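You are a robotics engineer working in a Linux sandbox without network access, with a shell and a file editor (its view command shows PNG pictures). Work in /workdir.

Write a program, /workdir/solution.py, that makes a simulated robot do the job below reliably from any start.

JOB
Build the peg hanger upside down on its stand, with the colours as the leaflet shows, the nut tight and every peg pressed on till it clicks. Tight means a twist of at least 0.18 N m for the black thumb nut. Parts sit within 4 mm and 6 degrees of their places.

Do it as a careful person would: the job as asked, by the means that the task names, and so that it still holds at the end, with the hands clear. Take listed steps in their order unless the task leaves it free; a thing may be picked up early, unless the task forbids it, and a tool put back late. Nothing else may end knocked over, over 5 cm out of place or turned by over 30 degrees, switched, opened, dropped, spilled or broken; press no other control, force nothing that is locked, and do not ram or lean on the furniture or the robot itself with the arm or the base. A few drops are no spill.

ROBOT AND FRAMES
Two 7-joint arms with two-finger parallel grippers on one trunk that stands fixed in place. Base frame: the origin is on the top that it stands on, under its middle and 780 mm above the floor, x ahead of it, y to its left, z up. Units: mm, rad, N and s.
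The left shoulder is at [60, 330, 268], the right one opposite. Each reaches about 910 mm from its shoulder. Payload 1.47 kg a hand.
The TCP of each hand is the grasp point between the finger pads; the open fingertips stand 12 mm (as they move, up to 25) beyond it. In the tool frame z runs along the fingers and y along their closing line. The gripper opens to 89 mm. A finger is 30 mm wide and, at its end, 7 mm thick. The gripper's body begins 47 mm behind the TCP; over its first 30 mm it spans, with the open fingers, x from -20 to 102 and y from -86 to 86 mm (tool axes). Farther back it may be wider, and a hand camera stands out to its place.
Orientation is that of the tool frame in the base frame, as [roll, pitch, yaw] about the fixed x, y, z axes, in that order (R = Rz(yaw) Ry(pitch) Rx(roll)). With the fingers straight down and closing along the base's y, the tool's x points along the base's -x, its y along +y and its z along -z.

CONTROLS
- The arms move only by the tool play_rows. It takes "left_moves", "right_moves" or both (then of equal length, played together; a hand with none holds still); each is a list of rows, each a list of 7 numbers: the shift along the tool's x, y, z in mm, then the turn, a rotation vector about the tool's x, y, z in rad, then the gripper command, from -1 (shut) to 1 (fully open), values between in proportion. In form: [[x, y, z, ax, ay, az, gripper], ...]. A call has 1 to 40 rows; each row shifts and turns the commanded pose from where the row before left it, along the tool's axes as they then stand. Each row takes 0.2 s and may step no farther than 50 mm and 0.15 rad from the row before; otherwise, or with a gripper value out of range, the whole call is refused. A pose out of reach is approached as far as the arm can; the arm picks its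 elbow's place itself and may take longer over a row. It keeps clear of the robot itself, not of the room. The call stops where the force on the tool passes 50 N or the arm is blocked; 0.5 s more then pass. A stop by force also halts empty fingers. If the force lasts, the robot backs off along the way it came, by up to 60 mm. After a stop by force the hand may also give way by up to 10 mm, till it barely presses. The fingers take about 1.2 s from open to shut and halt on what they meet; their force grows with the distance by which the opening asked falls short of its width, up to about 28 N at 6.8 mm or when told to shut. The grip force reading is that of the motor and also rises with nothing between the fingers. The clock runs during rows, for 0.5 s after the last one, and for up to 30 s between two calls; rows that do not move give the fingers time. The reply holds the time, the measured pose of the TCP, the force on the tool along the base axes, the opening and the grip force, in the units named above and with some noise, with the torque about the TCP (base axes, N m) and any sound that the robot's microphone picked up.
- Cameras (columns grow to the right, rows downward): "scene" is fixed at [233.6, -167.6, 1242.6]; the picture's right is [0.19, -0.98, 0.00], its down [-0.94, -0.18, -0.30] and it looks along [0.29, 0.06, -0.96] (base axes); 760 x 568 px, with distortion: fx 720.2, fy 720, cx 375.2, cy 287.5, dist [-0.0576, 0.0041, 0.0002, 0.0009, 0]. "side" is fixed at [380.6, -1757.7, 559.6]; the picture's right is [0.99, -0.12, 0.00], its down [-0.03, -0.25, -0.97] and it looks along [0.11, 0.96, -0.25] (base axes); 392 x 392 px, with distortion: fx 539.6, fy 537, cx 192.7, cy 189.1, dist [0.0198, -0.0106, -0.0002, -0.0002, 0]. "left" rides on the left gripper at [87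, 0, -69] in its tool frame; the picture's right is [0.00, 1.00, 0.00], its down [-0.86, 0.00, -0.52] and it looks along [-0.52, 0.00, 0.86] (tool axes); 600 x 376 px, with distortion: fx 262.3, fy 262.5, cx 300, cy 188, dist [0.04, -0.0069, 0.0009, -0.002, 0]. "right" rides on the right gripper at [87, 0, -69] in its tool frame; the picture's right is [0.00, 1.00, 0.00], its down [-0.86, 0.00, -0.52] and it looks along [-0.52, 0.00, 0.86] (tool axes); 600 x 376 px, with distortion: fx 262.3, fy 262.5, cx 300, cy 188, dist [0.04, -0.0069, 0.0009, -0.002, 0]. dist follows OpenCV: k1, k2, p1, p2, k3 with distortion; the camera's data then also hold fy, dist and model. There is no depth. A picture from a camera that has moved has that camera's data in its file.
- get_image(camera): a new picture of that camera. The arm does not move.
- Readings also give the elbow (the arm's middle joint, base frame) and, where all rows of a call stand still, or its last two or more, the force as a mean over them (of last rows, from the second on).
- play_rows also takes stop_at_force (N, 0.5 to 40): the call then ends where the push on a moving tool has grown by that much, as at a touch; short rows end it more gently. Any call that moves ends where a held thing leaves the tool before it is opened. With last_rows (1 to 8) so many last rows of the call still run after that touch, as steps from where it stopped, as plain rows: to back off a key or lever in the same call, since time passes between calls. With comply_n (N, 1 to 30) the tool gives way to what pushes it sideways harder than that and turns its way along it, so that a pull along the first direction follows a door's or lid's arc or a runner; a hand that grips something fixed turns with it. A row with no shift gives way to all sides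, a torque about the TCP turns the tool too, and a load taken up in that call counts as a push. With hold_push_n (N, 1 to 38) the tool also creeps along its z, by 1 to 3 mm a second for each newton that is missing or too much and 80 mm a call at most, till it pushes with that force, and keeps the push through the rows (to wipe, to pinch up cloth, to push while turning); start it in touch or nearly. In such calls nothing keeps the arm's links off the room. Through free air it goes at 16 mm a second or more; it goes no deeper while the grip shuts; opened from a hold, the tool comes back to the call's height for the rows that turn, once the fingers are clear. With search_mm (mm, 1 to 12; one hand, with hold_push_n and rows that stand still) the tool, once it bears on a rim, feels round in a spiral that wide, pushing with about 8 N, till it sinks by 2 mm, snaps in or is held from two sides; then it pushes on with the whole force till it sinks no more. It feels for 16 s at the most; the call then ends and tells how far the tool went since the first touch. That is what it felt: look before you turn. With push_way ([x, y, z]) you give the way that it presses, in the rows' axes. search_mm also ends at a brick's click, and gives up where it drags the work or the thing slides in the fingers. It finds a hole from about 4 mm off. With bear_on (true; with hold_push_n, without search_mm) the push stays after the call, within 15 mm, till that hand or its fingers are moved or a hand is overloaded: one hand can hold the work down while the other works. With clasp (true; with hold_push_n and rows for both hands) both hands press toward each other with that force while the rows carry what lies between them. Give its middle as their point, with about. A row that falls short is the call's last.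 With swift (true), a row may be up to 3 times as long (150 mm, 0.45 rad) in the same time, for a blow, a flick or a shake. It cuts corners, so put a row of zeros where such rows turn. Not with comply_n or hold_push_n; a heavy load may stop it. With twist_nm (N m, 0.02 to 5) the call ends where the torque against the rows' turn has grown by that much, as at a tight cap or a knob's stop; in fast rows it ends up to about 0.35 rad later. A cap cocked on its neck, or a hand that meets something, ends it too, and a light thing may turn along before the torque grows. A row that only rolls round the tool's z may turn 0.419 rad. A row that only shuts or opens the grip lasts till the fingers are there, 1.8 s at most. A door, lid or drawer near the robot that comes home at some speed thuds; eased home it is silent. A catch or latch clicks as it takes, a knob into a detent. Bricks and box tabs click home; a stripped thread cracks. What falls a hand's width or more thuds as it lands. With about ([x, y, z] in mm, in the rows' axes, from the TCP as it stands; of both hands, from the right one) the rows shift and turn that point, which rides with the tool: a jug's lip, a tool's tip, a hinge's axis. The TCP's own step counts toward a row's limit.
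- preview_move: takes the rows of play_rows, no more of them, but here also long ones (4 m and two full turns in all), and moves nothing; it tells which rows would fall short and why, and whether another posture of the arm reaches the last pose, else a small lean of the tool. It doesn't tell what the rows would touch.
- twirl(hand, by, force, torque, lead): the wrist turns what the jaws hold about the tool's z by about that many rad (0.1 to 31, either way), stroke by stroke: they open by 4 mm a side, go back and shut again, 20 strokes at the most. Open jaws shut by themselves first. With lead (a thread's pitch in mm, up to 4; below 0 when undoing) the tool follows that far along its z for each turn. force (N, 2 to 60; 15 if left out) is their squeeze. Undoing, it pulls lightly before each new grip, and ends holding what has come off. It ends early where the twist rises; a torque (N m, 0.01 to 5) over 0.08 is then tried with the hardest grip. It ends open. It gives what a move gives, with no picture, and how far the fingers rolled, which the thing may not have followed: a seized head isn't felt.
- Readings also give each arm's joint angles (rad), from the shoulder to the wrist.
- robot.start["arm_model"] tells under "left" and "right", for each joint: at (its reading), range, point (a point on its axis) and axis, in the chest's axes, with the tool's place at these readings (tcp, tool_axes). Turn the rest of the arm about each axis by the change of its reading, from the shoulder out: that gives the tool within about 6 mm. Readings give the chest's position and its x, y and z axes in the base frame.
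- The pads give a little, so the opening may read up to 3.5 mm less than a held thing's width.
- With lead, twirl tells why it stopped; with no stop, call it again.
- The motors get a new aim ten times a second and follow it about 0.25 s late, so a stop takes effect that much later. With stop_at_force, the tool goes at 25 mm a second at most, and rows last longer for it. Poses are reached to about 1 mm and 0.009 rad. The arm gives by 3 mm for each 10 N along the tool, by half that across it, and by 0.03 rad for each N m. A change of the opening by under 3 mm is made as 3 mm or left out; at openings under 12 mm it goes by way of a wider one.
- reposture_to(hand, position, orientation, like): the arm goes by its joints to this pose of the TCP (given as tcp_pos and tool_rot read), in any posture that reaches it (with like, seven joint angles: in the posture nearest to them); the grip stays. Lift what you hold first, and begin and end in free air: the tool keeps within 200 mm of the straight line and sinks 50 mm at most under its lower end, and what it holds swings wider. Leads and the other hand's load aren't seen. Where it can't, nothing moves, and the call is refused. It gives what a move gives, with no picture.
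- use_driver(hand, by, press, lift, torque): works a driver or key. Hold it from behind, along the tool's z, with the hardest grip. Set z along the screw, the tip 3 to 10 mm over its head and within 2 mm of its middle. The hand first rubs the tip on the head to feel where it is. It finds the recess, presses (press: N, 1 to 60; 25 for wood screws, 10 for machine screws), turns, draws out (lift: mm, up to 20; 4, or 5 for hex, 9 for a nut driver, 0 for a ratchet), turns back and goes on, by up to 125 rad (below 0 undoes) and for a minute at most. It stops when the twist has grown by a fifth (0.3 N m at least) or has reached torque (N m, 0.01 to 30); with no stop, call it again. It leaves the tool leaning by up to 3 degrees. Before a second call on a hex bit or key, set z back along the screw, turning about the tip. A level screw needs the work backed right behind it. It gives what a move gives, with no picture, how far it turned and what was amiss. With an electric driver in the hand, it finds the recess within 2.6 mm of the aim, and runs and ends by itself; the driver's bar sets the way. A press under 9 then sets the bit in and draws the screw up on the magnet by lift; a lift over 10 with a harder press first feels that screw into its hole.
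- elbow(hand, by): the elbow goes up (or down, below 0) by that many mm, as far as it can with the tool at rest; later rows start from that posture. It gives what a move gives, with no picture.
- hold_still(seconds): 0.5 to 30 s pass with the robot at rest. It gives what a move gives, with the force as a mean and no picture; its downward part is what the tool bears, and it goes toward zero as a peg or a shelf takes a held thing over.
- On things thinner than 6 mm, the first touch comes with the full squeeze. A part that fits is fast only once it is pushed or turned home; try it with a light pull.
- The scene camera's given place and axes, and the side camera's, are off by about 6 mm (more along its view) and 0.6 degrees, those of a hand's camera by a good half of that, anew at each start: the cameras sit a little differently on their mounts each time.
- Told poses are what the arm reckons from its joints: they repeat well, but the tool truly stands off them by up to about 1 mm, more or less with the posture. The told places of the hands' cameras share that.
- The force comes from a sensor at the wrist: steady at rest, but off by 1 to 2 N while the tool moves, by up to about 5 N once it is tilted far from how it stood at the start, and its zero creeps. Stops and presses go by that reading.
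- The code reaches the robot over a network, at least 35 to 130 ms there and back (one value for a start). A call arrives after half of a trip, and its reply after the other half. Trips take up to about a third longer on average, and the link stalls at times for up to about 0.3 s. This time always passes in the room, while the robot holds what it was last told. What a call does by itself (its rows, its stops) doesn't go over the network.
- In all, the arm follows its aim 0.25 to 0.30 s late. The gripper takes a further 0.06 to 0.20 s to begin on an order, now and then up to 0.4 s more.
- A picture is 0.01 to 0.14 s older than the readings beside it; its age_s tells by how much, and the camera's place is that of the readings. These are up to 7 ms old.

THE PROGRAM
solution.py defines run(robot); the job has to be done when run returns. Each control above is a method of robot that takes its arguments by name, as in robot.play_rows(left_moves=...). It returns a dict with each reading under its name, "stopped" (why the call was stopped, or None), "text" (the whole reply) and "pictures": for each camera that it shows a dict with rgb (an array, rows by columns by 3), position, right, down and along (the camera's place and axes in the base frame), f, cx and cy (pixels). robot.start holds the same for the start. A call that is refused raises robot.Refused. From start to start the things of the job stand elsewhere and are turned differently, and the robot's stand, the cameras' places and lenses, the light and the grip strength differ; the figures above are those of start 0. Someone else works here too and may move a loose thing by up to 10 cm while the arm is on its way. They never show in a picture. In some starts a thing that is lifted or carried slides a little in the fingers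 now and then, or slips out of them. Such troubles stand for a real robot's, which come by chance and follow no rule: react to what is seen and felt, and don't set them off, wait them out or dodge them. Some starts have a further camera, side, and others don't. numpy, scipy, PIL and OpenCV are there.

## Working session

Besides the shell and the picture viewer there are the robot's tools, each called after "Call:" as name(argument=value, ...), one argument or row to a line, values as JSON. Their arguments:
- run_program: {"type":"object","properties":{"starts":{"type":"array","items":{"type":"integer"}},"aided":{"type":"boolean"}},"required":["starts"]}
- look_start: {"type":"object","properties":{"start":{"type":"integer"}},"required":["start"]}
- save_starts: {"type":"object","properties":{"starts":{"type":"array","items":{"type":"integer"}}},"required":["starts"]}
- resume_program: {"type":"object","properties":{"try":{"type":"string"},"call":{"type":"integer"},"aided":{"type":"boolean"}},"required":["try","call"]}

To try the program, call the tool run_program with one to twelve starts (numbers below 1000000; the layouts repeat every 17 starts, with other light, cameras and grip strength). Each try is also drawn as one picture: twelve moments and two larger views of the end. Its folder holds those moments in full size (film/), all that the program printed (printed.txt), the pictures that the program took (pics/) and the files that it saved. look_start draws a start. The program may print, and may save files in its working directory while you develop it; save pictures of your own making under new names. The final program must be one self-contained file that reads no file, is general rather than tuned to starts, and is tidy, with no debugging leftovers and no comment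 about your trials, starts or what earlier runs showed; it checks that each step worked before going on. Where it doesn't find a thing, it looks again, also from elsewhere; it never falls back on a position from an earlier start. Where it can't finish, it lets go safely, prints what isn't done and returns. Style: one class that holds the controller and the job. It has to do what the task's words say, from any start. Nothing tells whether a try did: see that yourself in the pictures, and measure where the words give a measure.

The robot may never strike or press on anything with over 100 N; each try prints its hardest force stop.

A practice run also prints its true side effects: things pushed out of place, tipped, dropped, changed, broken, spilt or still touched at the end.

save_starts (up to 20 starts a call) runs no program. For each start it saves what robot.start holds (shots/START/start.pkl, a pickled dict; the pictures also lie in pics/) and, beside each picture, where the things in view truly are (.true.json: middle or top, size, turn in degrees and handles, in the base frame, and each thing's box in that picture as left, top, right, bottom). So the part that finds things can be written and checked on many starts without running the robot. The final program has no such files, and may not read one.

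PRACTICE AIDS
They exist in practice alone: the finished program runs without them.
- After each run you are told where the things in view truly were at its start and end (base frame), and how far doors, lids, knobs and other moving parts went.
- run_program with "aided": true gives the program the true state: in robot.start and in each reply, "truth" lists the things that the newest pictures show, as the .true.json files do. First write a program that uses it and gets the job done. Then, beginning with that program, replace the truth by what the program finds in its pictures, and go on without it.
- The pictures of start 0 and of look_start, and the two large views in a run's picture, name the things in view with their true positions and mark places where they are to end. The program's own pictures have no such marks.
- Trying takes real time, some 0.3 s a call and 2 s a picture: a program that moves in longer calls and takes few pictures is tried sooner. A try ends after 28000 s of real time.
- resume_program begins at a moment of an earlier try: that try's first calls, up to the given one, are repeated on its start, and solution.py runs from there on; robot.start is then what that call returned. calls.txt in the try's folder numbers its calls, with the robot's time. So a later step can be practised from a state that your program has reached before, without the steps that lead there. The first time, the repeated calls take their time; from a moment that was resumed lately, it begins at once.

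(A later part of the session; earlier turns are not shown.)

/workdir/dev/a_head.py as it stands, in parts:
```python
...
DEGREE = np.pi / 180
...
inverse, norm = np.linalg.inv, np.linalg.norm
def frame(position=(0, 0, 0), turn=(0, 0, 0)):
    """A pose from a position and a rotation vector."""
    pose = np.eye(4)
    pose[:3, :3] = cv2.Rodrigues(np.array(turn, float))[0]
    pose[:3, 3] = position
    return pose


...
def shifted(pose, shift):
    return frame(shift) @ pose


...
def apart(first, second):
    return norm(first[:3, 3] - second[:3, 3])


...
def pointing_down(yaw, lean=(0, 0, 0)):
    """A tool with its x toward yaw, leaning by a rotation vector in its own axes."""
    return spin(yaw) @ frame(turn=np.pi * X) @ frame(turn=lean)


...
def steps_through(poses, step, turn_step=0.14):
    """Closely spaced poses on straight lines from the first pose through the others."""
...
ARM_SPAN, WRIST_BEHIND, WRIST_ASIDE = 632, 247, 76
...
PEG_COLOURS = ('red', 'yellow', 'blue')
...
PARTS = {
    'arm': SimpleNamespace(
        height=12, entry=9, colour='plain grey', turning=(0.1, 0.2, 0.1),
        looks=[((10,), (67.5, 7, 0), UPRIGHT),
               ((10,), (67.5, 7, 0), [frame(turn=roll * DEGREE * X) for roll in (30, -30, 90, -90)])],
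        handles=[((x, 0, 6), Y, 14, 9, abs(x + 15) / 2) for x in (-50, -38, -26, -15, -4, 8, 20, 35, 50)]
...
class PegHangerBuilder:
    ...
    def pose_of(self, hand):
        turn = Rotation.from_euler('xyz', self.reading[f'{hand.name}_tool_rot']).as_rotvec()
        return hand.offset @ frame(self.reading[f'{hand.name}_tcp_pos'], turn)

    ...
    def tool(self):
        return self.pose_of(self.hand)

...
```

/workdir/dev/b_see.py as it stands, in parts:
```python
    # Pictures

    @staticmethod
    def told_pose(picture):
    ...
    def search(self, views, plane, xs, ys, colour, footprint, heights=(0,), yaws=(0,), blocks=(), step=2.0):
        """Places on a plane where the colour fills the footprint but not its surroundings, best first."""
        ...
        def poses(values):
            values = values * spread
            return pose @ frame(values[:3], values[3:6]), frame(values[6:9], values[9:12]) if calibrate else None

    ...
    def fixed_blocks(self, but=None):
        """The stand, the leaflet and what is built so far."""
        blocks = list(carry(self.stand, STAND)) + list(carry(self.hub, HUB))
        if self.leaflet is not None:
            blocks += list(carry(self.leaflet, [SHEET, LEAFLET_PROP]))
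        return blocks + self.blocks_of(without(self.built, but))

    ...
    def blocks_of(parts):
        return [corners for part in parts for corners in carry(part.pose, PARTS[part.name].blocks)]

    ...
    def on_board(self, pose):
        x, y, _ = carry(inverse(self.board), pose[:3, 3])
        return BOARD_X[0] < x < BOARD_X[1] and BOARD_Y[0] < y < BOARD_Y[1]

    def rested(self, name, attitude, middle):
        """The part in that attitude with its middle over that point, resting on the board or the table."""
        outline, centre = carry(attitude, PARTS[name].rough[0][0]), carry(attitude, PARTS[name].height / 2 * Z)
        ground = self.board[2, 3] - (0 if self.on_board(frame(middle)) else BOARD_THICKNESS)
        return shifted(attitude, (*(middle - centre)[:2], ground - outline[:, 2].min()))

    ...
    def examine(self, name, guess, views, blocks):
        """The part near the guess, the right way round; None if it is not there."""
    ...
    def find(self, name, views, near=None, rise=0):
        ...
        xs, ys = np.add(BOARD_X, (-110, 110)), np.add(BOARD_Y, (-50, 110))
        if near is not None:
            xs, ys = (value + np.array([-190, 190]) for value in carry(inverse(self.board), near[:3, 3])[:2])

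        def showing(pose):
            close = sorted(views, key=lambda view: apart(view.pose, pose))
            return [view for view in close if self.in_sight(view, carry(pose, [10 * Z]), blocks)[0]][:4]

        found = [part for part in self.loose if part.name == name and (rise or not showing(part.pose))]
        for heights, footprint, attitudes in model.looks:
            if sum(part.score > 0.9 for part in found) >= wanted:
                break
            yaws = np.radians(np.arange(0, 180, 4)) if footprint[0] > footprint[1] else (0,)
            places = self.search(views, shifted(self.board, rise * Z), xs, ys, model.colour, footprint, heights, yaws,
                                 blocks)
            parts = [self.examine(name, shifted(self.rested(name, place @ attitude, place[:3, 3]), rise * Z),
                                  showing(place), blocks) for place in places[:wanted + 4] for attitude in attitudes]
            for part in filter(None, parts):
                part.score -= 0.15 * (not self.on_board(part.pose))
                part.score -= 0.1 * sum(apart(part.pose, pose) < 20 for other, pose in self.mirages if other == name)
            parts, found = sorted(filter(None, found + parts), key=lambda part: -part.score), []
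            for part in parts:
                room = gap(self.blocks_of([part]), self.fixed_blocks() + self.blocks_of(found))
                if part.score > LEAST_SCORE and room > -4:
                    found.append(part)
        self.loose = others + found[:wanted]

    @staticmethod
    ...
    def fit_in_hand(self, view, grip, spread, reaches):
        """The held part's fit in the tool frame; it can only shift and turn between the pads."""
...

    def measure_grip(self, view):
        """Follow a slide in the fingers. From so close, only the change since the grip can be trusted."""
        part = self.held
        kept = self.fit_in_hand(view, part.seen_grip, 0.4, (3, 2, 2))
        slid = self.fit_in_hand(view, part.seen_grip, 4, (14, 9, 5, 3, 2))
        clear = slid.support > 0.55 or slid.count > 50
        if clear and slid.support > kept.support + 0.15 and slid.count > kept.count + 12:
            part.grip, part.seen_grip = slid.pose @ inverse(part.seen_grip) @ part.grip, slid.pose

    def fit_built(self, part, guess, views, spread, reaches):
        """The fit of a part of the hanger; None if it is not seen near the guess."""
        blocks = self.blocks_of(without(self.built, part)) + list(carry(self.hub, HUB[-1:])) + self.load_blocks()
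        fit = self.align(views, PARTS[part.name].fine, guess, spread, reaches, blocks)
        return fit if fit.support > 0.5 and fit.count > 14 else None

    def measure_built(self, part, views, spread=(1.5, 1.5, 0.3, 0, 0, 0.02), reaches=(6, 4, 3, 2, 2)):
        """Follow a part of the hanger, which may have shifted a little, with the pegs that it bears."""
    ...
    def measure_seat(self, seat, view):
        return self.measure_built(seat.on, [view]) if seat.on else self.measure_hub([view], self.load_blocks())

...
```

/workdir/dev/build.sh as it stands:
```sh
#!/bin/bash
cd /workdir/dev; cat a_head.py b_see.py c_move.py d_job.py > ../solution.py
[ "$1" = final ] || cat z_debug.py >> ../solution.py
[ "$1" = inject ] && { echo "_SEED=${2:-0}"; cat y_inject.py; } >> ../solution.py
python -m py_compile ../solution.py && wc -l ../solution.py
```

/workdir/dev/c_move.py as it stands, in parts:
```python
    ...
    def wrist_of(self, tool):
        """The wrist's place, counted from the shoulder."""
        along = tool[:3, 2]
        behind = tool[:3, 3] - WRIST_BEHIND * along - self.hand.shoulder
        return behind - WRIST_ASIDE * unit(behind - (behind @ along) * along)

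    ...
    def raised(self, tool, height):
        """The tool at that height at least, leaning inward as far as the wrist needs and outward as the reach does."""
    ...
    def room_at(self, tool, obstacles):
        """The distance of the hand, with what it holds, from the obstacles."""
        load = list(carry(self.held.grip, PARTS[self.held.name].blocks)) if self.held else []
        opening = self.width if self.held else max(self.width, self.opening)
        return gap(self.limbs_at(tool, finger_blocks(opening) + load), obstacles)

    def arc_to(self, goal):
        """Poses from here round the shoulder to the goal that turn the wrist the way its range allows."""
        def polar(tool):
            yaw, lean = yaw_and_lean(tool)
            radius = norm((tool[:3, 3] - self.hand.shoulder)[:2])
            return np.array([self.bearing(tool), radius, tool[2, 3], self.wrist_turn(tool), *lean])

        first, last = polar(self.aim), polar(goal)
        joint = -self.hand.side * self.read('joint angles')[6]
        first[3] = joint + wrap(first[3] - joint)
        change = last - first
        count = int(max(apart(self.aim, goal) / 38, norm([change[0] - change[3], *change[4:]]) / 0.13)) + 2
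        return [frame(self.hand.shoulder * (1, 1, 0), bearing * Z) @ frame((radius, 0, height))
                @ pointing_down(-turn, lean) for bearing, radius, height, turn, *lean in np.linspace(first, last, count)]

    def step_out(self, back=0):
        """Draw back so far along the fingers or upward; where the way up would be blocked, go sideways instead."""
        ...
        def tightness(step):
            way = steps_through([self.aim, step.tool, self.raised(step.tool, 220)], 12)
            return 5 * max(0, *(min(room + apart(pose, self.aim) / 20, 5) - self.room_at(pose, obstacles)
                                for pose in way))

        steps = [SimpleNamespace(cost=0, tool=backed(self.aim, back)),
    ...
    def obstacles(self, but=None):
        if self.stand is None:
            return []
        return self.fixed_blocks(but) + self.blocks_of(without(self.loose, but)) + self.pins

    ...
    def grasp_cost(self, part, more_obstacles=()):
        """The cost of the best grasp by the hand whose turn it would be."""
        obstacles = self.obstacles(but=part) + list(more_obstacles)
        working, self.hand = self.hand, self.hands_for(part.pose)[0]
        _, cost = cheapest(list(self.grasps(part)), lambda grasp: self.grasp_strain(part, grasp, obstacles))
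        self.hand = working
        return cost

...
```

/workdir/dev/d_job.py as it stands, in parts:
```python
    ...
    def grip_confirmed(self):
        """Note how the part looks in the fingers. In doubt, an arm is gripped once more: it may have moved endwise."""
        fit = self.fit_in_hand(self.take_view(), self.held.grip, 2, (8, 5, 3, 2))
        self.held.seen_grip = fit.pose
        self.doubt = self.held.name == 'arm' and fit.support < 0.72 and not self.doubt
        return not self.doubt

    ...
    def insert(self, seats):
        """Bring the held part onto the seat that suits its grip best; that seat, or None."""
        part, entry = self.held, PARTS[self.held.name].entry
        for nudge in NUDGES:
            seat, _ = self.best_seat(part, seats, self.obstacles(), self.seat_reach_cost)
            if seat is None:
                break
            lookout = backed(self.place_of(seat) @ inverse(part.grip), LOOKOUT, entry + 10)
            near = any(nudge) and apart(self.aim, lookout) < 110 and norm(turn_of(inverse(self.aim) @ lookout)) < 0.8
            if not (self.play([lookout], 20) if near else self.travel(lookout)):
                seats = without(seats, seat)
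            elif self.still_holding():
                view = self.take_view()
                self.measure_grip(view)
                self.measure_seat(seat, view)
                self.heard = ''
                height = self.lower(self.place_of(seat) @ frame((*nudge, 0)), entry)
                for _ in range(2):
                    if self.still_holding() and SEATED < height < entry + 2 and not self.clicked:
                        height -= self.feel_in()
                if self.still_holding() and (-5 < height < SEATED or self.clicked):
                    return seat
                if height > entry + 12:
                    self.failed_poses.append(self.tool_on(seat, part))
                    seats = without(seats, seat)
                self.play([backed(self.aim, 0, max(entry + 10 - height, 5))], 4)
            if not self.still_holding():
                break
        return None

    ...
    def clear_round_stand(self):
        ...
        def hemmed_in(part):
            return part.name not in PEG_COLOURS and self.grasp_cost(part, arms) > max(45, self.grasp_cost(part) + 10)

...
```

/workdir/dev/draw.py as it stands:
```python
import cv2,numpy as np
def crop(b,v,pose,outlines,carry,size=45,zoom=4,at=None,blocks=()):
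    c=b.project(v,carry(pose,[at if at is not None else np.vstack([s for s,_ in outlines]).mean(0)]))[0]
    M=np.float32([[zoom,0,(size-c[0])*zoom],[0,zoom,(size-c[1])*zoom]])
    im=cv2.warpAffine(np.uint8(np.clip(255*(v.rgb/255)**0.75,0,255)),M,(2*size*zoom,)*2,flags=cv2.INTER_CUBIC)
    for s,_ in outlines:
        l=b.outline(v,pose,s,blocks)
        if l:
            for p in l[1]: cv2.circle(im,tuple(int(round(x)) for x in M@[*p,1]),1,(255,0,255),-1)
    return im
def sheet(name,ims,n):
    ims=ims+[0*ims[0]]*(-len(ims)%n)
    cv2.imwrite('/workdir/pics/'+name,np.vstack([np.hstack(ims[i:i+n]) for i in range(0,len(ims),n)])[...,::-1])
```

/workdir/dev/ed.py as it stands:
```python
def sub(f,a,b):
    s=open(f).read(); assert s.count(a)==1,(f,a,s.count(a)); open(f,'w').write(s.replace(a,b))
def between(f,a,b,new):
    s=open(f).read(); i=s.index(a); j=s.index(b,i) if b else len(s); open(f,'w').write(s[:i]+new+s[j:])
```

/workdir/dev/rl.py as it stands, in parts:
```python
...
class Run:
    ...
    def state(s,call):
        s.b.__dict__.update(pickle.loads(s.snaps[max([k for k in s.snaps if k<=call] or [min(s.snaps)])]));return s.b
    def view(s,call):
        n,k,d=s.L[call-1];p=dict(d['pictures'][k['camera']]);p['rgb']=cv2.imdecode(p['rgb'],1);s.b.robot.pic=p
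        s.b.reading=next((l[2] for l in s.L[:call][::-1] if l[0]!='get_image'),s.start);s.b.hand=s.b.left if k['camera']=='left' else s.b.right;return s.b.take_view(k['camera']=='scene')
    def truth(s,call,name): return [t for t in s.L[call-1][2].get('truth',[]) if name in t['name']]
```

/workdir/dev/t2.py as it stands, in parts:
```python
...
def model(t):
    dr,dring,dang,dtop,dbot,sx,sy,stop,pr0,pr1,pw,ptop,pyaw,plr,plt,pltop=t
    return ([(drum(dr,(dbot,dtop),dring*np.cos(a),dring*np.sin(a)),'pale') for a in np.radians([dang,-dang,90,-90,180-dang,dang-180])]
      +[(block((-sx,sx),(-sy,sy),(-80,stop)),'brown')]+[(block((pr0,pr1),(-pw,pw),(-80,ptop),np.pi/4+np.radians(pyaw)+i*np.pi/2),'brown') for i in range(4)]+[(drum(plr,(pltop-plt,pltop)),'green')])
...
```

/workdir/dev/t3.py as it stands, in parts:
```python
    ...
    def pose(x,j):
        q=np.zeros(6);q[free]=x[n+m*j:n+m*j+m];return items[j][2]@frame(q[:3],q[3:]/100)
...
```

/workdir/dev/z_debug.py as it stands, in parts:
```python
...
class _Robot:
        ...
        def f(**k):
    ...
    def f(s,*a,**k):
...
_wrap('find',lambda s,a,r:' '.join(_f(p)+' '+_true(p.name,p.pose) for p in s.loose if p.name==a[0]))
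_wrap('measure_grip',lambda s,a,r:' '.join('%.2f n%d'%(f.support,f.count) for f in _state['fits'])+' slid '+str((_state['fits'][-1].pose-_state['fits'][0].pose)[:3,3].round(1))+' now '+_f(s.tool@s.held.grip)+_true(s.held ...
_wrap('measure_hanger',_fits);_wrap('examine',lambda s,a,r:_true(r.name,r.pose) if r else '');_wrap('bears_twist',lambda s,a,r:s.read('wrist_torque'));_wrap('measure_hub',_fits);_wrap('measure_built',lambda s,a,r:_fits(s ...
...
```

```bash
cd /workdir/dev; python - <<'E'
from ed import *
between('b_see.py','    def measure_grip(self, view):','    def fit_built(','''    def measure_grip(self, view):
        """Follow a slide in the fingers; False if a peg is not recognised there any more.

        From so close, only the change since the grip can be trusted. A peg may have sunk a long way.
        """
        part, peg, down = self.held, self.held.name in PEG_COLOURS, -view.tool[2, :3] * (1, 0, 1)
        kept, *slides = (self.fit_in_hand(view, shifted(part.seen_grip, depth * down), 0.4, (3, 2, 2))
                         for depth in (np.arange(0, 21, 1.5) if peg else (0,)))
        slides.append(self.fit_in_hand(view, part.seen_grip, 4, (14, 9, 5, 3, 2)))
        slid = max(slides, key=lambda fit: fit.support * fit.count)
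        clear = slid.support > 0.55 or slid.count > 50
        if clear and slid.support > kept.support + 0.15 and slid.count > kept.count + 12:
            part.grip, part.seen_grip = slid.pose @ inverse(part.seen_grip) @ part.grip, slid.pose
        return clear or kept.support > 0.55 or not peg

''')
sub('d_job.py',"""                self.measure_grip(view)
                self.measure_seat(seat, view)
""","""                if not self.measure_grip(view):
                    break
                self.measure_seat(seat, view)
""")
sub('c_move.py',"""        return [frame(self.hand.shoulder * (1, 1, 0), bearing * Z) @ frame((radius, 0, height))
                @ pointing_down(-turn, lean) for bearing, radius, height, turn, *lean in np.linspace(first, last, count)]
""","""        foot = self.hand.shoulder * (1, 1, 0)
        return [frame(foot, bearing * Z) @ frame((radius, 0, height)) @ pointing_down(-turn, lean)
                for bearing, radius, height, turn, *lean in np.linspace(first, last, count)]
""")
sub('b_see.py',"    # Pictures\n","\n    # Pictures\n")
sub('z_debug.py',"""lambda s,a,r:' '.join('%.2f n%d'%(f.support,f.count) for f in _state['fits'])+' slid '+str((_state['fits'][-1].pose-_state['fits'][0].pose)""","""lambda s,a,r:' '.join('%.2f n%d'%(f.support,f.count) for f in (_state['fits'][0],max(_state['fits'][1:],key=lambda f:f.support*f.count)))+' slid '+str((max(_state['fits'][1:],key=lambda f:f.support*f.count).pose-_state['fits'][0].pose)""")
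sub('sm.py',"m=re.search(r'None (\\S+) n","o+=['UNKNOWN']*('-> False' in l);m=re.search(r'-> \\w+ (\\S+) n")
E
./build.sh; python det.py 038_start326 54 72 '(= (examine|plan|find|lower|release|grip_c)|> (pick|put|hunt|slide))' | cut -c1-250;  python det.py 038_start326 150 275 '(= (examine|plan|find|lower|release|grip_c|measure_grip|sits)|> (pick|put|hunt|slide))' | cut -c1-200
```

```text
1803 ../solution.py
55 examine -> armP(468.1 -114.3 8.4 y149.5)s1.01 TRUE [468.0, -114.0, 19.0] y149.0 t0 d[-0.1  0.3  0.6]
60 grip_confirmed -> False fit(T(-12.2 4.0 38.2 y120.0 p-5 r-8) 0.48 n63)
64 release -> armP(468.3 -114.3 8.4 y149.8 t0.1)s1.01 
64 find arm -> None armP(290.3 -196.9 8.5 y-148.6)s1.06 TRUE [290.0, -196.0, 19.0] y-149.0 t0 d[-0.3  0.9  0.5] armP(413.6 -354.7 8.3 y-140.7)s1.02 TRUE [414.0, -355.0, 19.0] y-141.0 t0 d[ 0.4 -0.3  0.7] armP(25
64 find disc -> None discP(238.3 -327.7 5.3 y44.8 t11.5)s0.81 TRUE [237.0, -328.0, 10.0] y-96.0 t12 d[-0.7  0.2  0.8]
64 find nut -> None nutP(292.3 -272.5 8.5 y44.8)s1.05 TRUE [292.0, -272.0, 16.0] y140.0 t0 d[-0.3  0.5  1. ]
64 find red -> None redP(674.9 215.6 8.4 y51.6)s0.97 TRUE [676.0, 216.0, 39.0] y45.0 t0 d[1.1 0.4 0.6]
64 find yellow -> None yellowP(773.5 117.0 8.3 y44.2)s1.03 TRUE [774.0, 117.0, 39.0] y45.0 t0 d[ 0.5 -0.   0.7] yellowP(688.6 32.6 8.1 y43.1)s0.99 TRUE [689.0, 32.0, 39.0] y45.0 t0 d[ 0.4 -0.6  0.9] yellowP(638.
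64 find blue -> None blueP(723.9 166.4 8.3 y47.2)s1.05 TRUE [725.0, 166.0, 39.0] y43.0 t0 d[ 1.1 -0.4  0.7] blueP(681.3 123.7 8.4 y50.1)s1.04 TRUE [682.0, 124.0, 39.0] y45.0 t0 d[0.7 0.3 0.6] blueP(589.7 131.8 8
64 hunt yellow P(227.6 -298.0 8.4 y44.8) call 65
67 find yellow -> None yellowP(773.5 117.0 8.3 y44.2)s1.03 TRUE [774.0, 117.0, 39.0] y45.0 t0 d[ 0.5 -0.   0.7] yellowP(688.6 32.6 8.1 y43.1)s0.99 TRUE [689.0, 32.0, 39.0] y45.0 t0 d[ 0.4 -0.6  0.9] yellowP(638.
69 find yellow -> None yellowP(773.5 117.0 8.3 y44.2)s1.03 TRUE [774.0, 117.0, 39.0] y45.0 t0 d[ 0.5 -0.   0.7] yellowP(688.6 32.6 8.1 y43.1)s0.99 TRUE [689.0, 32.0, 39.0] y45.0 t0 d[ 0.4 -0.6  0.9] yellowP(638.
69 pick armP(413.6 -354.7 8.3 y-140.7)s1.02 [seatP(490.8 42.3 88.9 y89.8)] call 70
69 plan armP(413.6 -354.7 8.3 y-140.7)s1.02 -> grasp(c0 o28 T(-15.0 0.0 27.2 y180.0 p0 r0)) 
72 examine -> armP(413.5 -355.1 8.4 y-140.5)s1.04 TRUE [414.0, -355.0, 19.0] y-141.0 t0 d[0.5 0.1 0.6]
151 plan armP(452.1 -112.9 15.4 y-29.9 t90.0)s0.63 -> None 
151 plan armP(452.1 -112.9 15.4 y-29.9 t90.0)s0.63 -> None 
151 slide_out armP(452.1 -112.9 15.4 y-29.9 t90.0)s0.63 call 151
152 plan_slide armP(452.1 -112.9 15.4 y-29.9 t90.0)s0.63 -> None 
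153 plan_slide armP(452.1 -112.9 15.4 y-29.9 t90.0)s0.63 -> None 
153 hunt arm T(540.5 400.2 407.9 y8.2 p-0 r0) call 153
154 find arm -> None 
156 find arm -> None 
159 find arm -> None 
161 find arm -> None armP(467.5 -114.2 8.3 y150.0)s0.98 TRUE [468.0, -114.0, 19.0] y150.0 t0 d[0.5 0.2 0.7]
163 find arm -> None armP(467.3 -114.4 7.9 y149.9)s1.02 TRUE [468.0, -114.0, 19.0] y150.0 t0 d[0.7 0.4 1.1]
163 pick armP(467.3 -114.4 7.9 y149.9)s1.02 [seatP(569.6 -39.0 88.9 y-0.6)] call 164
165 plan armP(467.3 -114.4 7.9 y149.9)s1.02 -> None 
165 plan armP(467.3 -114.4 7.9 y149.9)s1.02 -> grasp(c112 o18 T(0.6 3.3 41.4 y-150.0 p46 r-0)) 
168 examine -> armP(467.3 -114.4 8.3 y150.1)s1.03 TRUE [468.0, -114.0, 19.0] y150.0 t0 d[0.7 0.4 0.7]
173 grip_confirmed -> False fit(T(-26.8 -2.9 32.3 y-150.1 p-40 r23) 0.28 n17)
177 release -> armP(467.3 -114.8 8.3 y150.1 t0.1)s1.02 
177 find arm -> None armP(451.2 -113.0 15.4 y150.7 t90.0)s1.06 TRUE [468.0, -115.0, 19.0] y150.0 t0 d[ 11.9 -10.7   3.6]
177 find disc -> None discP(238.3 -327.7 5.3 y44.8 t11.5)s0.81 TRUE [237.0, -328.0, 10.0] y-96.0 t12 d[-0.7  0.2  0.8]
177 find nut -> None nutP(292.3 -272.5 8.5 y44.8)s1.05 TRUE [292.0, -272.0, 16.0] y140.0 t0 d[-0.3  0.5  1. ]
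177 find red -> None redP(674.9 215.6 8.4 y51.6)s0.97 TRUE [676.0, 216.0, 39.0] y45.0 t0 d[1.1 0.4 0.6]
177 find yellow -> None yellowP(773.5 117.0 8.3 y44.2)s1.03 TRUE [774.0, 117.0, 39.0] y45.0 t0 d[ 0.5 -0.   0.7] yellowP(688.6 32.6 8.1 y43.1)s0.99 TRUE [689.0, 32.0, 39.0] y45.0 t0 d[ 0.4 -0.6  0.9] 
177 find blue -> None blueP(723.9 166.4 8.3 y47.2)s1.05 TRUE [725.0, 166.0, 39.0] y43.0 t0 d[ 1.1 -0.4  0.7] blueP(681.3 123.7 8.4 y50.1)s1.04 TRUE [682.0, 124.0, 39.0] y45.0 t0 d[0.7 0.3 0.6] blueP(5
177 pick armP(451.2 -113.0 15.4 y150.7 t90.0)s1.06 [seatP(569.6 -39.0 88.9 y-0.6)] call 178
177 plan armP(451.2 -113.0 15.4 y150.7 t90.0)s1.06 -> None 
177 plan armP(451.2 -113.0 15.4 y150.7 t90.0)s1.06 -> None 
179 plan armP(451.2 -113.0 15.4 y150.7 t90.0)s1.06 -> None 
179 plan armP(451.2 -113.0 15.4 y150.7 t90.0)s1.06 -> None 
179 slide_out armP(451.2 -113.0 15.4 y150.7 t90.0)s1.06 call 179
180 plan_slide armP(451.2 -113.0 15.4 y150.7 t90.0)s1.06 -> slide(c225 T(390.8 -83.3 48.6 y30.0 p55 r-0) [ 46.19 -19.13   0.  ]) 
186 hunt arm T(391.2 -129.5 95.2 y30.3 p55 r-1) call 186
188 find arm -> None armP(478.0 -106.1 8.3 y150.8)s0.97 TRUE [479.0, -106.0, 19.0] y151.0 t0 d[1.  0.1 0.7]
190 find arm -> None armP(478.1 -106.2 8.3 y150.7)s1.01 TRUE [479.0, -106.0, 19.0] y151.0 t0 d[0.9 0.2 0.7]
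190 pick armP(478.1 -106.2 8.3 y150.7)s1.01 [seatP(569.6 -39.0 88.9 y-0.6)] call 191
190 plan armP(478.1 -106.2 8.3 y150.7)s1.01 -> grasp(c73 o21 T(-64.1 -0.0 31.7 y0.0 p55 r0)) 
193 examine -> armP(473.5 -103.6 5.2 y150.7 t8.1)s0.66 TRUE [479.0, -106.0, 19.0] y151.0 t0 d[ 4.2 -1.7  3.9]
193 examine -> armP(478.2 -106.2 8.2 y150.8)s1.02 TRUE [479.0, -106.0, 19.0] y151.0 t0 d[0.8 0.2 0.8]
198 grip_confirmed -> True fit(T(11.1 -0.3 70.5 y0.0 p54 r0) 0.65 n98)
204 grip . -> None 0.87 n130 0.90 n135 slid [-0.5 -0.   0.6] now P(520.0 -38.4 142.4 y-0.6 t0.3)TRUE [520.0, -39.0, 153.0] y-1.0 t1 d[-0.  -0.5  0.6]
206 lower P(569.8 -38.9 88.9 y-0.6) -> 41.97  [482.0, -37.9, 162.9] F [2.5, -0.4, -1.1] F0[0.3, 0.4, -0.9]
207 put_aside call 207
210 grip . -> None 0.91 n137 0.91 n137 slid [-0.6 -0.   0.8] now P(286.8 -195.9 73.8 y-15.1 t0.3)TRUE [287.0, -197.0, 85.0] y-16.0 t1 d[ 0.1 -1.1  1.2]
216 lower P(287.4 -196.4 8.4 y-15.2) -> -0.33  [226.6, -179.5, 40.1] F [1.0, 0.5, -0.1] F0[0.6, 0.0, -0.9]
219 release -> armP(288.0 -196.2 8.4 y-15.2 t0.3)s1.01 
219 pick armP(288.0 -196.2 8.4 y-15.2 t0.3)s1.01 [seatP(569.8 -38.9 88.9 y-0.6)] call 219
219 plan armP(288.0 -196.2 8.4 y-15.2 t0.3)s1.01 -> grasp(c34 o28 T(-6.8 -0.0 29.5 y0.0 p-10 r0)) 
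222 examine -> armP(287.4 -196.8 8.5 y-15.5)s0.98 TRUE [288.0, -197.0, 19.0] y-16.0 t0 d[ 0.6 -0.2  0.5]
227 grip_confirmed -> True fit(T(12.7 -0.6 27.3 y-0.0 p-11 r0) 0.88 n133)
231 grip . -> None 0.77 n118 0.78 n120 slid [ 0.2  0.  -0.3] now P(581.2 -39.3 165.6 y-0.7 t0.3)TRUE [582.0, -40.0, 176.0] y-1.0 t0 d[ 0.8 -0.7  0.4]
237 lower P(569.4 -37.9 88.9 y-0.6) -> -0.34  [563.1, -37.0, 118.5] F [-0.3, 0.3, 0.3] F0[-0.4, 0.5, -0.2]
241 release -> armP(569.6 -39.9 88.5 y-2.4 t0.1)s1.01 
244 sits armP(491.2 42.6 88.7 y88.0)s1.02 -> True fit(P(491.3 42.7 88.3 y88.0 t0.3) 0.88 n244)TRUE [492.0, 42.0, 99.0] y88.0 t0 d[ 0.8 -0.6  0.3]
244 sits armP(409.5 -35.3 88.7 y177.3)s1.06 -> True fit(P(409.4 -35.4 88.4 y177.3 t0.1) 0.87 n229)TRUE [410.0, -35.0, 99.0] y177.0 t0 d[0.5 0.3 0.3]
244 sits armP(487.8 -118.8 88.6 y-92.2)s0.98 -> False fit(P(488.8 -115.6 87.7 y-88.3 t0.6) 0.14 n38)TRUE [570.0, -41.0, 99.0] y-2.0 t0 d[82.2 77.8  0.4]
244 sits armP(569.6 -40.4 88.8 y-2.3)s1.01 -> True fit(P(569.6 -40.3 88.5 y-2.2 t0.3) 0.98 n261)TRUE [570.0, -41.0, 99.0] y-2.0 t0 d[ 0.4 -0.6  0.2]
248 sits armP(491.2 42.6 88.5 y88.0)s1.02 -> True fit(P(491.2 42.7 88.3 y88.0 t0.2) 0.88 n532)TRUE [492.0, 42.0, 99.0] y88.0 t0 d[ 0.8 -0.6  0.5]
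248 sits armP(409.4 -35.4 88.6 y177.2)s1.06 -> True fit(P(409.3 -35.4 88.4 y177.3 t0.1) 0.89 n433)TRUE [410.0, -35.0, 99.0] y177.0 t0 d[0.6 0.4 0.4]
248 sits armP(487.8 -118.8 88.6 y-92.2)s0.98 -> False fit(P(488.3 -117.2 84.1 y-89.7 t1.3) 0.14 n72)TRUE [570.0, -41.0, 99.0] y-2.0 t0 d[82.2 77.8  0.4]
248 sits armP(569.6 -40.3 88.6 y-2.3)s1.01 -> True fit(P(569.6 -40.3 88.4 y-2.3 t0.3) 0.98 n523)TRUE [570.0, -41.0, 99.0] y-2.0 t0 d[ 0.4 -0.7  0.4]
248 pick armP(487.8 -118.8 88.6 y-92.2)s0.98 [seatP(490.1 -117.8 88.9 y-89.6)] call 249
248 plan armP(487.8 -118.8 88.6 y-92.2)s0.98 -> grasp(c6 o28 T(-4.0 -0.0 27.2 y-180.0 p-0 r-0)) 
250 examine -> None 
250 find arm -> None armP(378.8 -119.8 15.1 y-37.7 t90.0)s0.64 TRUE [378.0, -121.0, 16.0] y-38.0 t90 d[5.3 6.7 0.9]
252 find arm -> None armP(371.4 -129.4 14.9 y-37.7 t90.0)s0.83 TRUE [378.0, -121.0, 16.0] y-38.0 t90 d[0.5 0.5 1.1]
252 pick armP(371.4 -129.4 14.9 y-37.7 t90.0)s0.83 [seatP(490.1 -117.8 88.9 y-89.6)] call 253
252 plan armP(371.4 -129.4 14.9 y-37.7 t90.0)s0.83 -> None 
252 plan armP(371.4 -129.4 14.9 y-37.7 t90.0)s0.83 -> grasp(c129 o26 P(17.0 -27.6 6.0 y-180.0 t90.0)) 
255 examine -> armP(371.1 -129.0 15.2 y-37.5 t90.0)s0.85 TRUE [378.0, -121.0, 16.0] y-38.0 t90 d[0.8 0.1 0.8]
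260 grip_confirmed -> True fit(P(16.2 -6.8 28.8 y179.8 t90.0) 0.96 n99)
263 put_aside call 263
265 grip . -> None 0.86 n88 0.85 n87 slid [ 0.1 -0.  -0. ] now P(311.0 -214.6 82.9 y134.9 t40.0)TRUE [307.0, -219.0, 91.0] y135.0 t40 d[0.6 0.2 0.5]
271 lower P(311.3 -215.0 17.4 y134.8 t40.0) -> -4.49  [313.0, -190.5, 35.7] F [1.4, 0.9, 1.4] F0[1.2, 0.4, 0.9]
274 hunt arm T(334.4 -168.3 104.4 y-45.0 p0 r-50) call 274
```

```bash
cd /workdir/dev; cat > s5.py <<'E'
from rl import *
R=Run('038_start326')
for c in R.pics:
    if 140<c<245: print(c,[(t['centre'],t['yaw'],t['tilt']) for t in R.truth(c,'hanger arm')])
E
python s5.py | sed 's/\.0//g' | tail -14; awk '/#198 /,/#210 /' ../runs/038_start326/trace.txt | cut -c1-230
```

```text
164 [([488, -119, 99], -92, 0), ([411, -36, 99], 178, 0), ([492, 42, 99], 88, 0), ([468, -114, 19], 150, 0)]
169 [([488, -119, 99], -92, 0), ([411, -36, 99], 178, 0), ([492, 42, 99], 88, 0), ([468, -114, 19], 150, 0)]
174 [([488, -119, 99], -92, 0), ([411, -36, 99], 178, 0), ([492, 42, 99], 88, 0), ([468, -115, 19], 150, 0)]
178 [([488, -119, 99], -92, 0), ([411, -36, 99], 178, 0), ([492, 42, 99], 88, 0), ([468, -115, 19], 150, 0)]
189 [([488, -119, 99], -92, 0), ([411, -36, 99], 178, 0), ([492, 42, 99], 88, 0), ([479, -106, 19], 151, 0)]
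191 [([488, -119, 99], -92, 0), ([411, -36, 99], 178, 0), ([492, 42, 99], 88, 0), ([479, -106, 19], 151, 0)]
194 [([488, -119, 99], -92, 0), ([411, -36, 99], 178, 0), ([492, 42, 99], 88, 0), ([479, -106, 19], 151, 0)]
199 [([488, -119, 99], -92, 0), ([411, -36, 99], 178, 0), ([492, 42, 99], 88, 0), ([479, -107, 19], 150, 0)]
205 [([378, -121, 16], -38, 90), ([410, -34, 99], 176, 0), ([492, 42, 99], 88, 0), ([520, -39, 153], -1, 1)]
211 [([378, -121, 16], -38, 90), ([410, -35, 99], 177, 0), ([492, 42, 99], 88, 0), ([287, -197, 85], -16, 1)]
223 [([378, -121, 16], -38, 90), ([410, -35, 99], 177, 0), ([492, 42, 99], 88, 0), ([288, -197, 19], -16, 0)]
228 [([378, -121, 16], -38, 90), ([410, -35, 99], 177, 0), ([492, 42, 99], 88, 0), ([288, -197, 19], -16, 0)]
232 [([378, -121, 16], -38, 90), ([410, -35, 99], 177, 0), ([492, 42, 99], 88, 0), ([582, -40, 176], -1, 0)]
243 [([378, -121, 16], -38, 90), ([410, -35, 99], 177, 0), ([492, 42, 99], 88, 0), ([570, -41, 99], -2, 0)]
     #198 play_ t487 r [533.3, -137.6, 40.2] F [-1.2, 1.4, -0.9] w 14.0 j 0.4 1.1 -0.6 1.1 0.9 2.0 -2.8 
   = grip_confirmed -> True fit(T(11.1 -0.3 70.5 y0.0 p54 r0) 0.65 n98) pic 52 0.0s
     #200 play_ t488 r [533.4, -137.4, 51.9] F [-1.2, 1.4, -1.0] w 14.0 j 0.4 1.1 -0.6 1.1 0.9 2.0 -2.8 
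     #201 play_ t491 r [583.4, -168.3, 52.4] F [-1.2, 1.5, -1.2] w 14.0 j 0.1 1.5 -0.4 0.4 0.9 2.2 -2.5 right hand out of reach, approached as far as the arm can: row 5 (row 5: the arm is stretched; short by 8.0 mm and 0.0 rad)
  < pick -> True  pic 52 4.5s
 < fetch -> None  pic 52 43.1s
 > insert [seatP(569.6 -39.0 88.9 y-0.6 t0.0)] call 201
    #202 play_ t492 r [583.2, -168.2, 52.0] F [-1.3, 1.3, -1.0] w 14.0 j 0.1 1.5 -0.4 0.4 0.9 2.2 -2.5 right hand out of reach, approached as far as the arm can: row 1 (row 1: the arm is stretched; short by 11.0 mm and 0.0 rad)
    #203 play_ t500 r [457.1, -37.5, 220.2] F [0.4, 0.3, -0.9] w 14.0 j 0.4 -0.2 0.4 2.5 -1.4 0.6 2.0 
    #204 play_ t503 r [456.6, -37.9, 174.4] F [0.3, 0.4, -0.9] w 14.0 j 0.4 -0.1 0.5 2.5 -1.6 0.6 2.2 
  = travel T(457.0 -37.8 174.3 y-0.6 p55 r0) -> True  pic 52 0.3s
  = measure_grip . -> None 0.87 n130 0.90 n135 slid [-0.5 -0.   0.6] now P(520.0 -38.4 142.4 y-0.6 t0.3)TRUE [520.0, -39.0, 153.0] y-1.0 t1 d[-0.  -0.5  0.6] pic 53 0.0s
  = measure_hub [.] -> True fit(P(489.7 -38.1 88.9 y89.4 t0.0) 0.90 n9) fit(P(489.8 -38.1 88.9 y89.4 t0.0) 0.90 n9) pic 53 0.0s
    #206 play_ t505 r [482.0, -37.9, 162.9] F [2.5, -0.4, -1.1] w 14.0 j 0.3 0.0 0.4 2.4 -1.7 0.6 2.3 stopped in row 8 (right hand): touch
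  = lower P(569.8 -38.9 88.9 y-0.6 t0.0) -> 41.97  pic 53 0.0s
    #207 play_ t506 r [481.1, -37.3, 167.8] F [0.6, 0.4, -1.1] w 14.0 j 0.3 0.0 0.4 2.4 -1.7 0.6 2.3 
 < insert -> None  pic 53 0.4s
 > put_aside call 207
    #208 play_ t510 r [225.4, -180.2, 220.2] F [1.1, 0.1, -0.5] w 14.0 j 1.1 -1.1 0.6 3.0 -0.5 1.3 1.8 
    #209 elbow t511 r [225.4, -180.0, 220.0] F [1.0, 0.3, -0.6] w 14.0 j 1.7 -0.9 0.1 3.0 -0.8 1.6 2.2 right hand out of reach, approached as far as the arm can: row 1
    #210 play_ t516 r [225.7, -179.5, 106.2] F [1.2, 0.2, -0.5] w 14.0 j 1.6 -0.5 0.0 3.1 -1.0 1.2 2.6 
```

```bash
cd /workdir/dev; cat > s6.py <<'E'
from rl import *
from types import SimpleNamespace as NS
R=Run('038_start326');b=R.state(150)
true=frame((467.5,-114.4,8.4),150*DEGREE*Z)
ims=[]
for c in (65,178):
    if c==65: b=R.state(70)
    else: b=R.state(150)
    v=R.view(c);blocks=b.fixed_blocks()+b.blocks_of([p for p in b.loose if p.name!='arm'])
    p=b.examine('arm',true,[v],blocks);print(c,p and (p.score,p.pose[:3,3],p.pose[2,2]))
    ims.append(crop(b,v,true,PARTS['arm'].fine,carry,size=150,zoom=2,blocks=blocks))
sheet('c11_b.png',ims,2)
R.view(199);b.hand=b.right
for c in (200,201,202):
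    b.reading=R.L[c-1][2];print(c,norm(b.wrist_of(b.tool)))
E
python s6.py
```

```text
65 (np.float64(0.9083333333333334), array([ 467.55, -114.42,    8.34]), np.float64(1.0))
178 (np.float64(0.9933333333333334), array([ 466.97, -115.21,    8.34]), np.float64(1.0))
200 600.8260495679056
201 647.7069421891038
202 647.8636028689049
```

View /workdir/pics/c11_b.png

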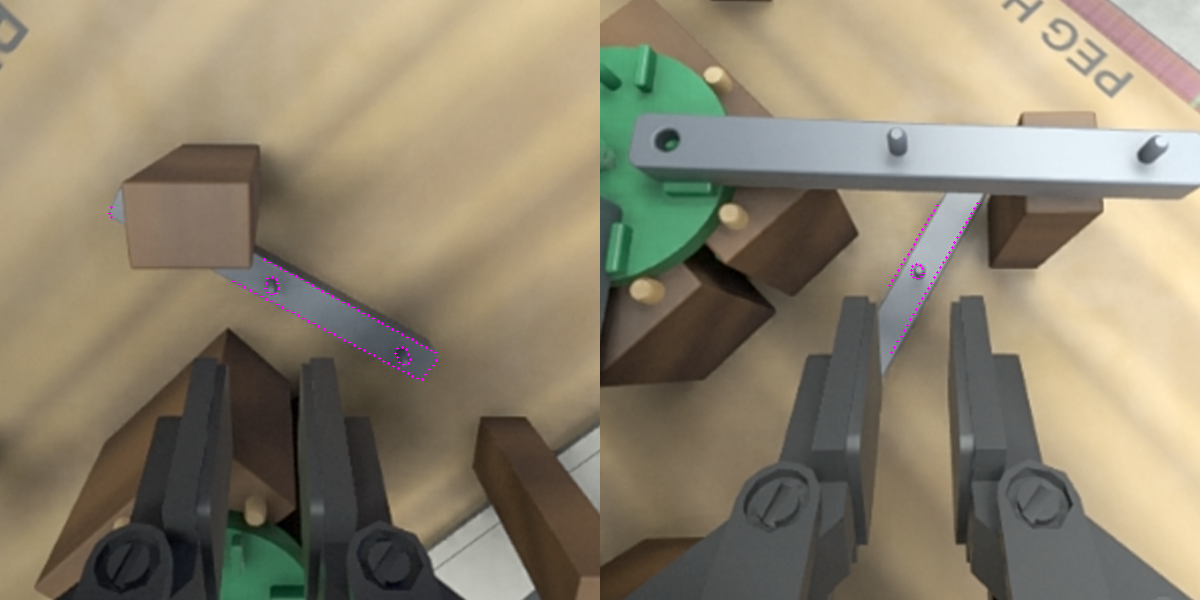

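```bash
cd /workdir/dev; python - <<'E'
from ed import *
between('b_see.py',"        found = [part for part in self.loose if part.name == name and (rise or not showing(part.pose))]","            parts, found = sorted(",'''        def examined(guess, place):
            part = self.examine(name, guess, showing(place), blocks)
            if part:
                part.score -= 0.15 * (not self.on_board(part.pose))
                part.score -= 0.1 * sum(apart(part.pose, pose) < 20 for other, pose in self.mirages if other == name)
            return part

        found = [part if rise or not showing(part.pose) else examined(part.pose, part.pose)
                 for part in self.loose if part.name == name]
        for heights, footprint, attitudes in model.looks:
            if sum(part.score > 0.9 for part in filter(None, found)) >= wanted:
                break
            yaws = np.radians(np.arange(0, 180, 4)) if footprint[0] > footprint[1] else (0,)
            places = self.search(views, shifted(self.board, rise * Z), xs, ys, model.colour, footprint, heights, yaws,
                                 blocks)
            parts = [examined(shifted(self.rested(name, place @ attitude, place[:3, 3]), rise * Z), place)
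                     for place in places[:wanted + 4] for attitude in attitudes]
''')
sub('b_see.py',"        self.loose = others + found[:wanted]\n","        self.loose = others + list(filter(None, found))[:wanted]\n")
sub('d_job.py',"""        self.doubt = self.held.name == 'arm' and fit.support < 0.72 and not self.doubt
""","""        self.doubt = self.held.name == 'arm' and self.width > 8 and fit.support < 0.72 and not self.doubt
""")
sub('d_job.py','''        """Note how the part looks in the fingers. In doubt, an arm is gripped once more: it may have moved endwise."""
''','''        """Note how the part looks in the fingers. In doubt, an arm's bar is gripped anew: it may have moved endwise."""
''')
sub('d_job.py',"self.grasp_cost(part, arms) > max(45, self.grasp_cost(part) + 10)","self.grasp_cost(part, arms) >= max(45, self.grasp_cost(part) + 10)")
sub('c_move.py',"""            return 5 * max(0, *(min(room + apart(pose, self.aim) / 20, 5) - self.room_at(pose, obstacles)
                                for pose in way))
""","""            lacking = (min(room + apart(pose, self.aim) / 20, 5) - self.room_at(pose, obstacles) for pose in way)
            return 5 * max(0, *lacking) + 10 * max(0, norm(self.wrist_of(step.tool)) - ARM_SPAN)
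""")
E
./build.sh; awk 'length>120{print FILENAME": "FNR": "length}' a_head.py b_see.py c_move.py d_job.py
cat > s7.py <<'E'
from rl import *
from types import SimpleNamespace as NS
R=Run('038_start326');b=R.state(150);v=R.view(199);b.reading=R.L[199][2]
pose=frame((478.2,-106.2,8.2),150.8*DEGREE*Z);b.loose=[p for p in b.loose if p.name!='arm']
b.held=NS(name='arm',grip=inverse(b.pose_of(b.hand))@shifted(pose,12*Z),width=14);b.aim=b.tool;b.opening=0
def play(poses,step=0): print('step',(poses[0]-b.aim)[:3,3],norm(b.wrist_of(poses[0])));b.aim=poses[0]
b.play=play;b.step_out(53);b.step_out()
print([round(b.room_at(p,b.obstacles()),1) for p in steps_through([b.aim,b.raised(b.aim,220)],12)])
E
python s7.py
```

```text
1808 ../solution.py
step [ 0.  0. 53.] 600.1446433853488
[np.float64(-4.5), np.float64(-8.1), np.float64(-7.6), np.float64(-0.9), np.float64(10.6), np.float64(22.1), np.float64(33.6), np.float64(45.1), np.float64(50.0), np.float64(50.0), np.float64(50.0)]
```

```bash
cd /workdir/dev; wc -l *.py; cat build.sh; cat s7.py
```

```text
   394 a_head.py
   317 a_head_v3.py
   328 a_head_v4.py
   349 a_head_v5.py
   371 a_head_v6.py
   376 a_head_v7.py
   384 a_head_v8.py
   387 a_head_v9.py
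   446 b_see.py
   399 b_see_v3.py
   401 b_see_v4.py
   404 b_see_v5.py
   420 b_see_v6.py
   430 b_see_v7.py
   427 b_see_v8.py
   431 b_see_v9.py
    44 ba.py
    53 base.py
   393 c_move.py
   194 c_move_v3.py
   202 c_move_v4.py
   265 c_move_v5.py
   327 c_move_v6.py
   350 c_move_v7.py
   350 c_move_v8.py
   378 c_move_v9.py
    10 cal_all.py
   118 ch1.py
    22 ch2.py
     8 ch3.py
     5 ch4.py
    13 ch5.py
     6 ch6.py
    22 clr.py
   234 core.py
     9 crops.py
   481 d_job.py
   332 d_job_v3.py
   380 d_job_v4.py
   437 d_job_v5.py
   465 d_job_v6.py
   451 d_job_v7.py
   459 d_job_v8.py
   478 d_job_v9.py
     9 data.py
    10 det.py
    13 draw.py
   368 e1.py
    12 e10.py
    13 e11.py
    17 e12.py
    11 e13.py
    14 e14.py
    17 e15.py
    26 e16.py
    19 e17.py
    22 e18.py
    22 e19.py
    10 e2.py
    14 e20.py
    19 e21.py
    29 e22.py
    10 e23.py
    16 e24.py
    19 e25.py
    15 e3.py
    12 e4.py
    25 e5.py
    26 e6.py
    25 e6b.py
    15 e7.py
    15 e8.py
    13 e9.py
     4 ed.py
    16 elb.py
    26 f1.py
     8 f2.py
     4 fixglob.py
    14 h1.py
    16 h2.py
    10 h3.py
    26 h4.py
    12 h5.py
     7 h6.py
    19 inhand.py
    14 inpeg.py
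    24 kin.py
    13 leaf.py
    18 lie.py
    33 lie4.py
    40 m1.py
     5 m2.py
    18 mk.py
    10 n1.py
     9 n2.py
    33 off.py
     9 p_feel.py
    21 p_flip.py
    15 p_hub.py
    10 p_nut.py
    12 p_play.py
    19 plan_test.py
    20 rl.py
     9 s1.py
    28 s2.py
    20 s3.py
    11 s4.py
     4 s5.py
    15 s6.py
     8 s7.py
    43 sm.py
    33 t1.py
    27 t10.py
    14 t11.py
    53 t2.py
    66 t3.py
    12 t6.py
    35 t7.py
    17 t8.py
    41 t9.py
    11 tw.py
    12 tw2.py
    54 util.py
    12 v1.py
    26 y_inject.py
    10 yaws.py
    94 z_debug.py
    82 z_debug_v4.py
 14808 total
#!/bin/bash
cd /workdir/dev; cat a_head.py b_see.py c_move.py d_job.py > ../solution.py
[ "$1" = final ] || cat z_debug.py >> ../solution.py
[ "$1" = inject ] && { echo "_SEED=${2:-0}"; cat y_inject.py; } >> ../solution.py
python -m py_compile ../solution.py && wc -l ../solution.py
from rl import *
from types import SimpleNamespace as NS
R=Run('038_start326');b=R.state(150);v=R.view(199);b.reading=R.L[199][2]
pose=frame((478.2,-106.2,8.2),150.8*DEGREE*Z);b.loose=[p for p in b.loose if p.name!='arm']
b.held=NS(name='arm',grip=inverse(b.pose_of(b.hand))@shifted(pose,12*Z),width=14);b.aim=b.tool;b.opening=0
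def play(poses,step=0): print('step',(poses[0]-b.aim)[:3,3],norm(b.wrist_of(poses[0])));b.aim=poses[0]
b.play=play;b.step_out(53);b.step_out()
print([round(b.room_at(p,b.obstacles()),1) for p in steps_through([b.aim,b.raised(b.aim,220)],12)])
```

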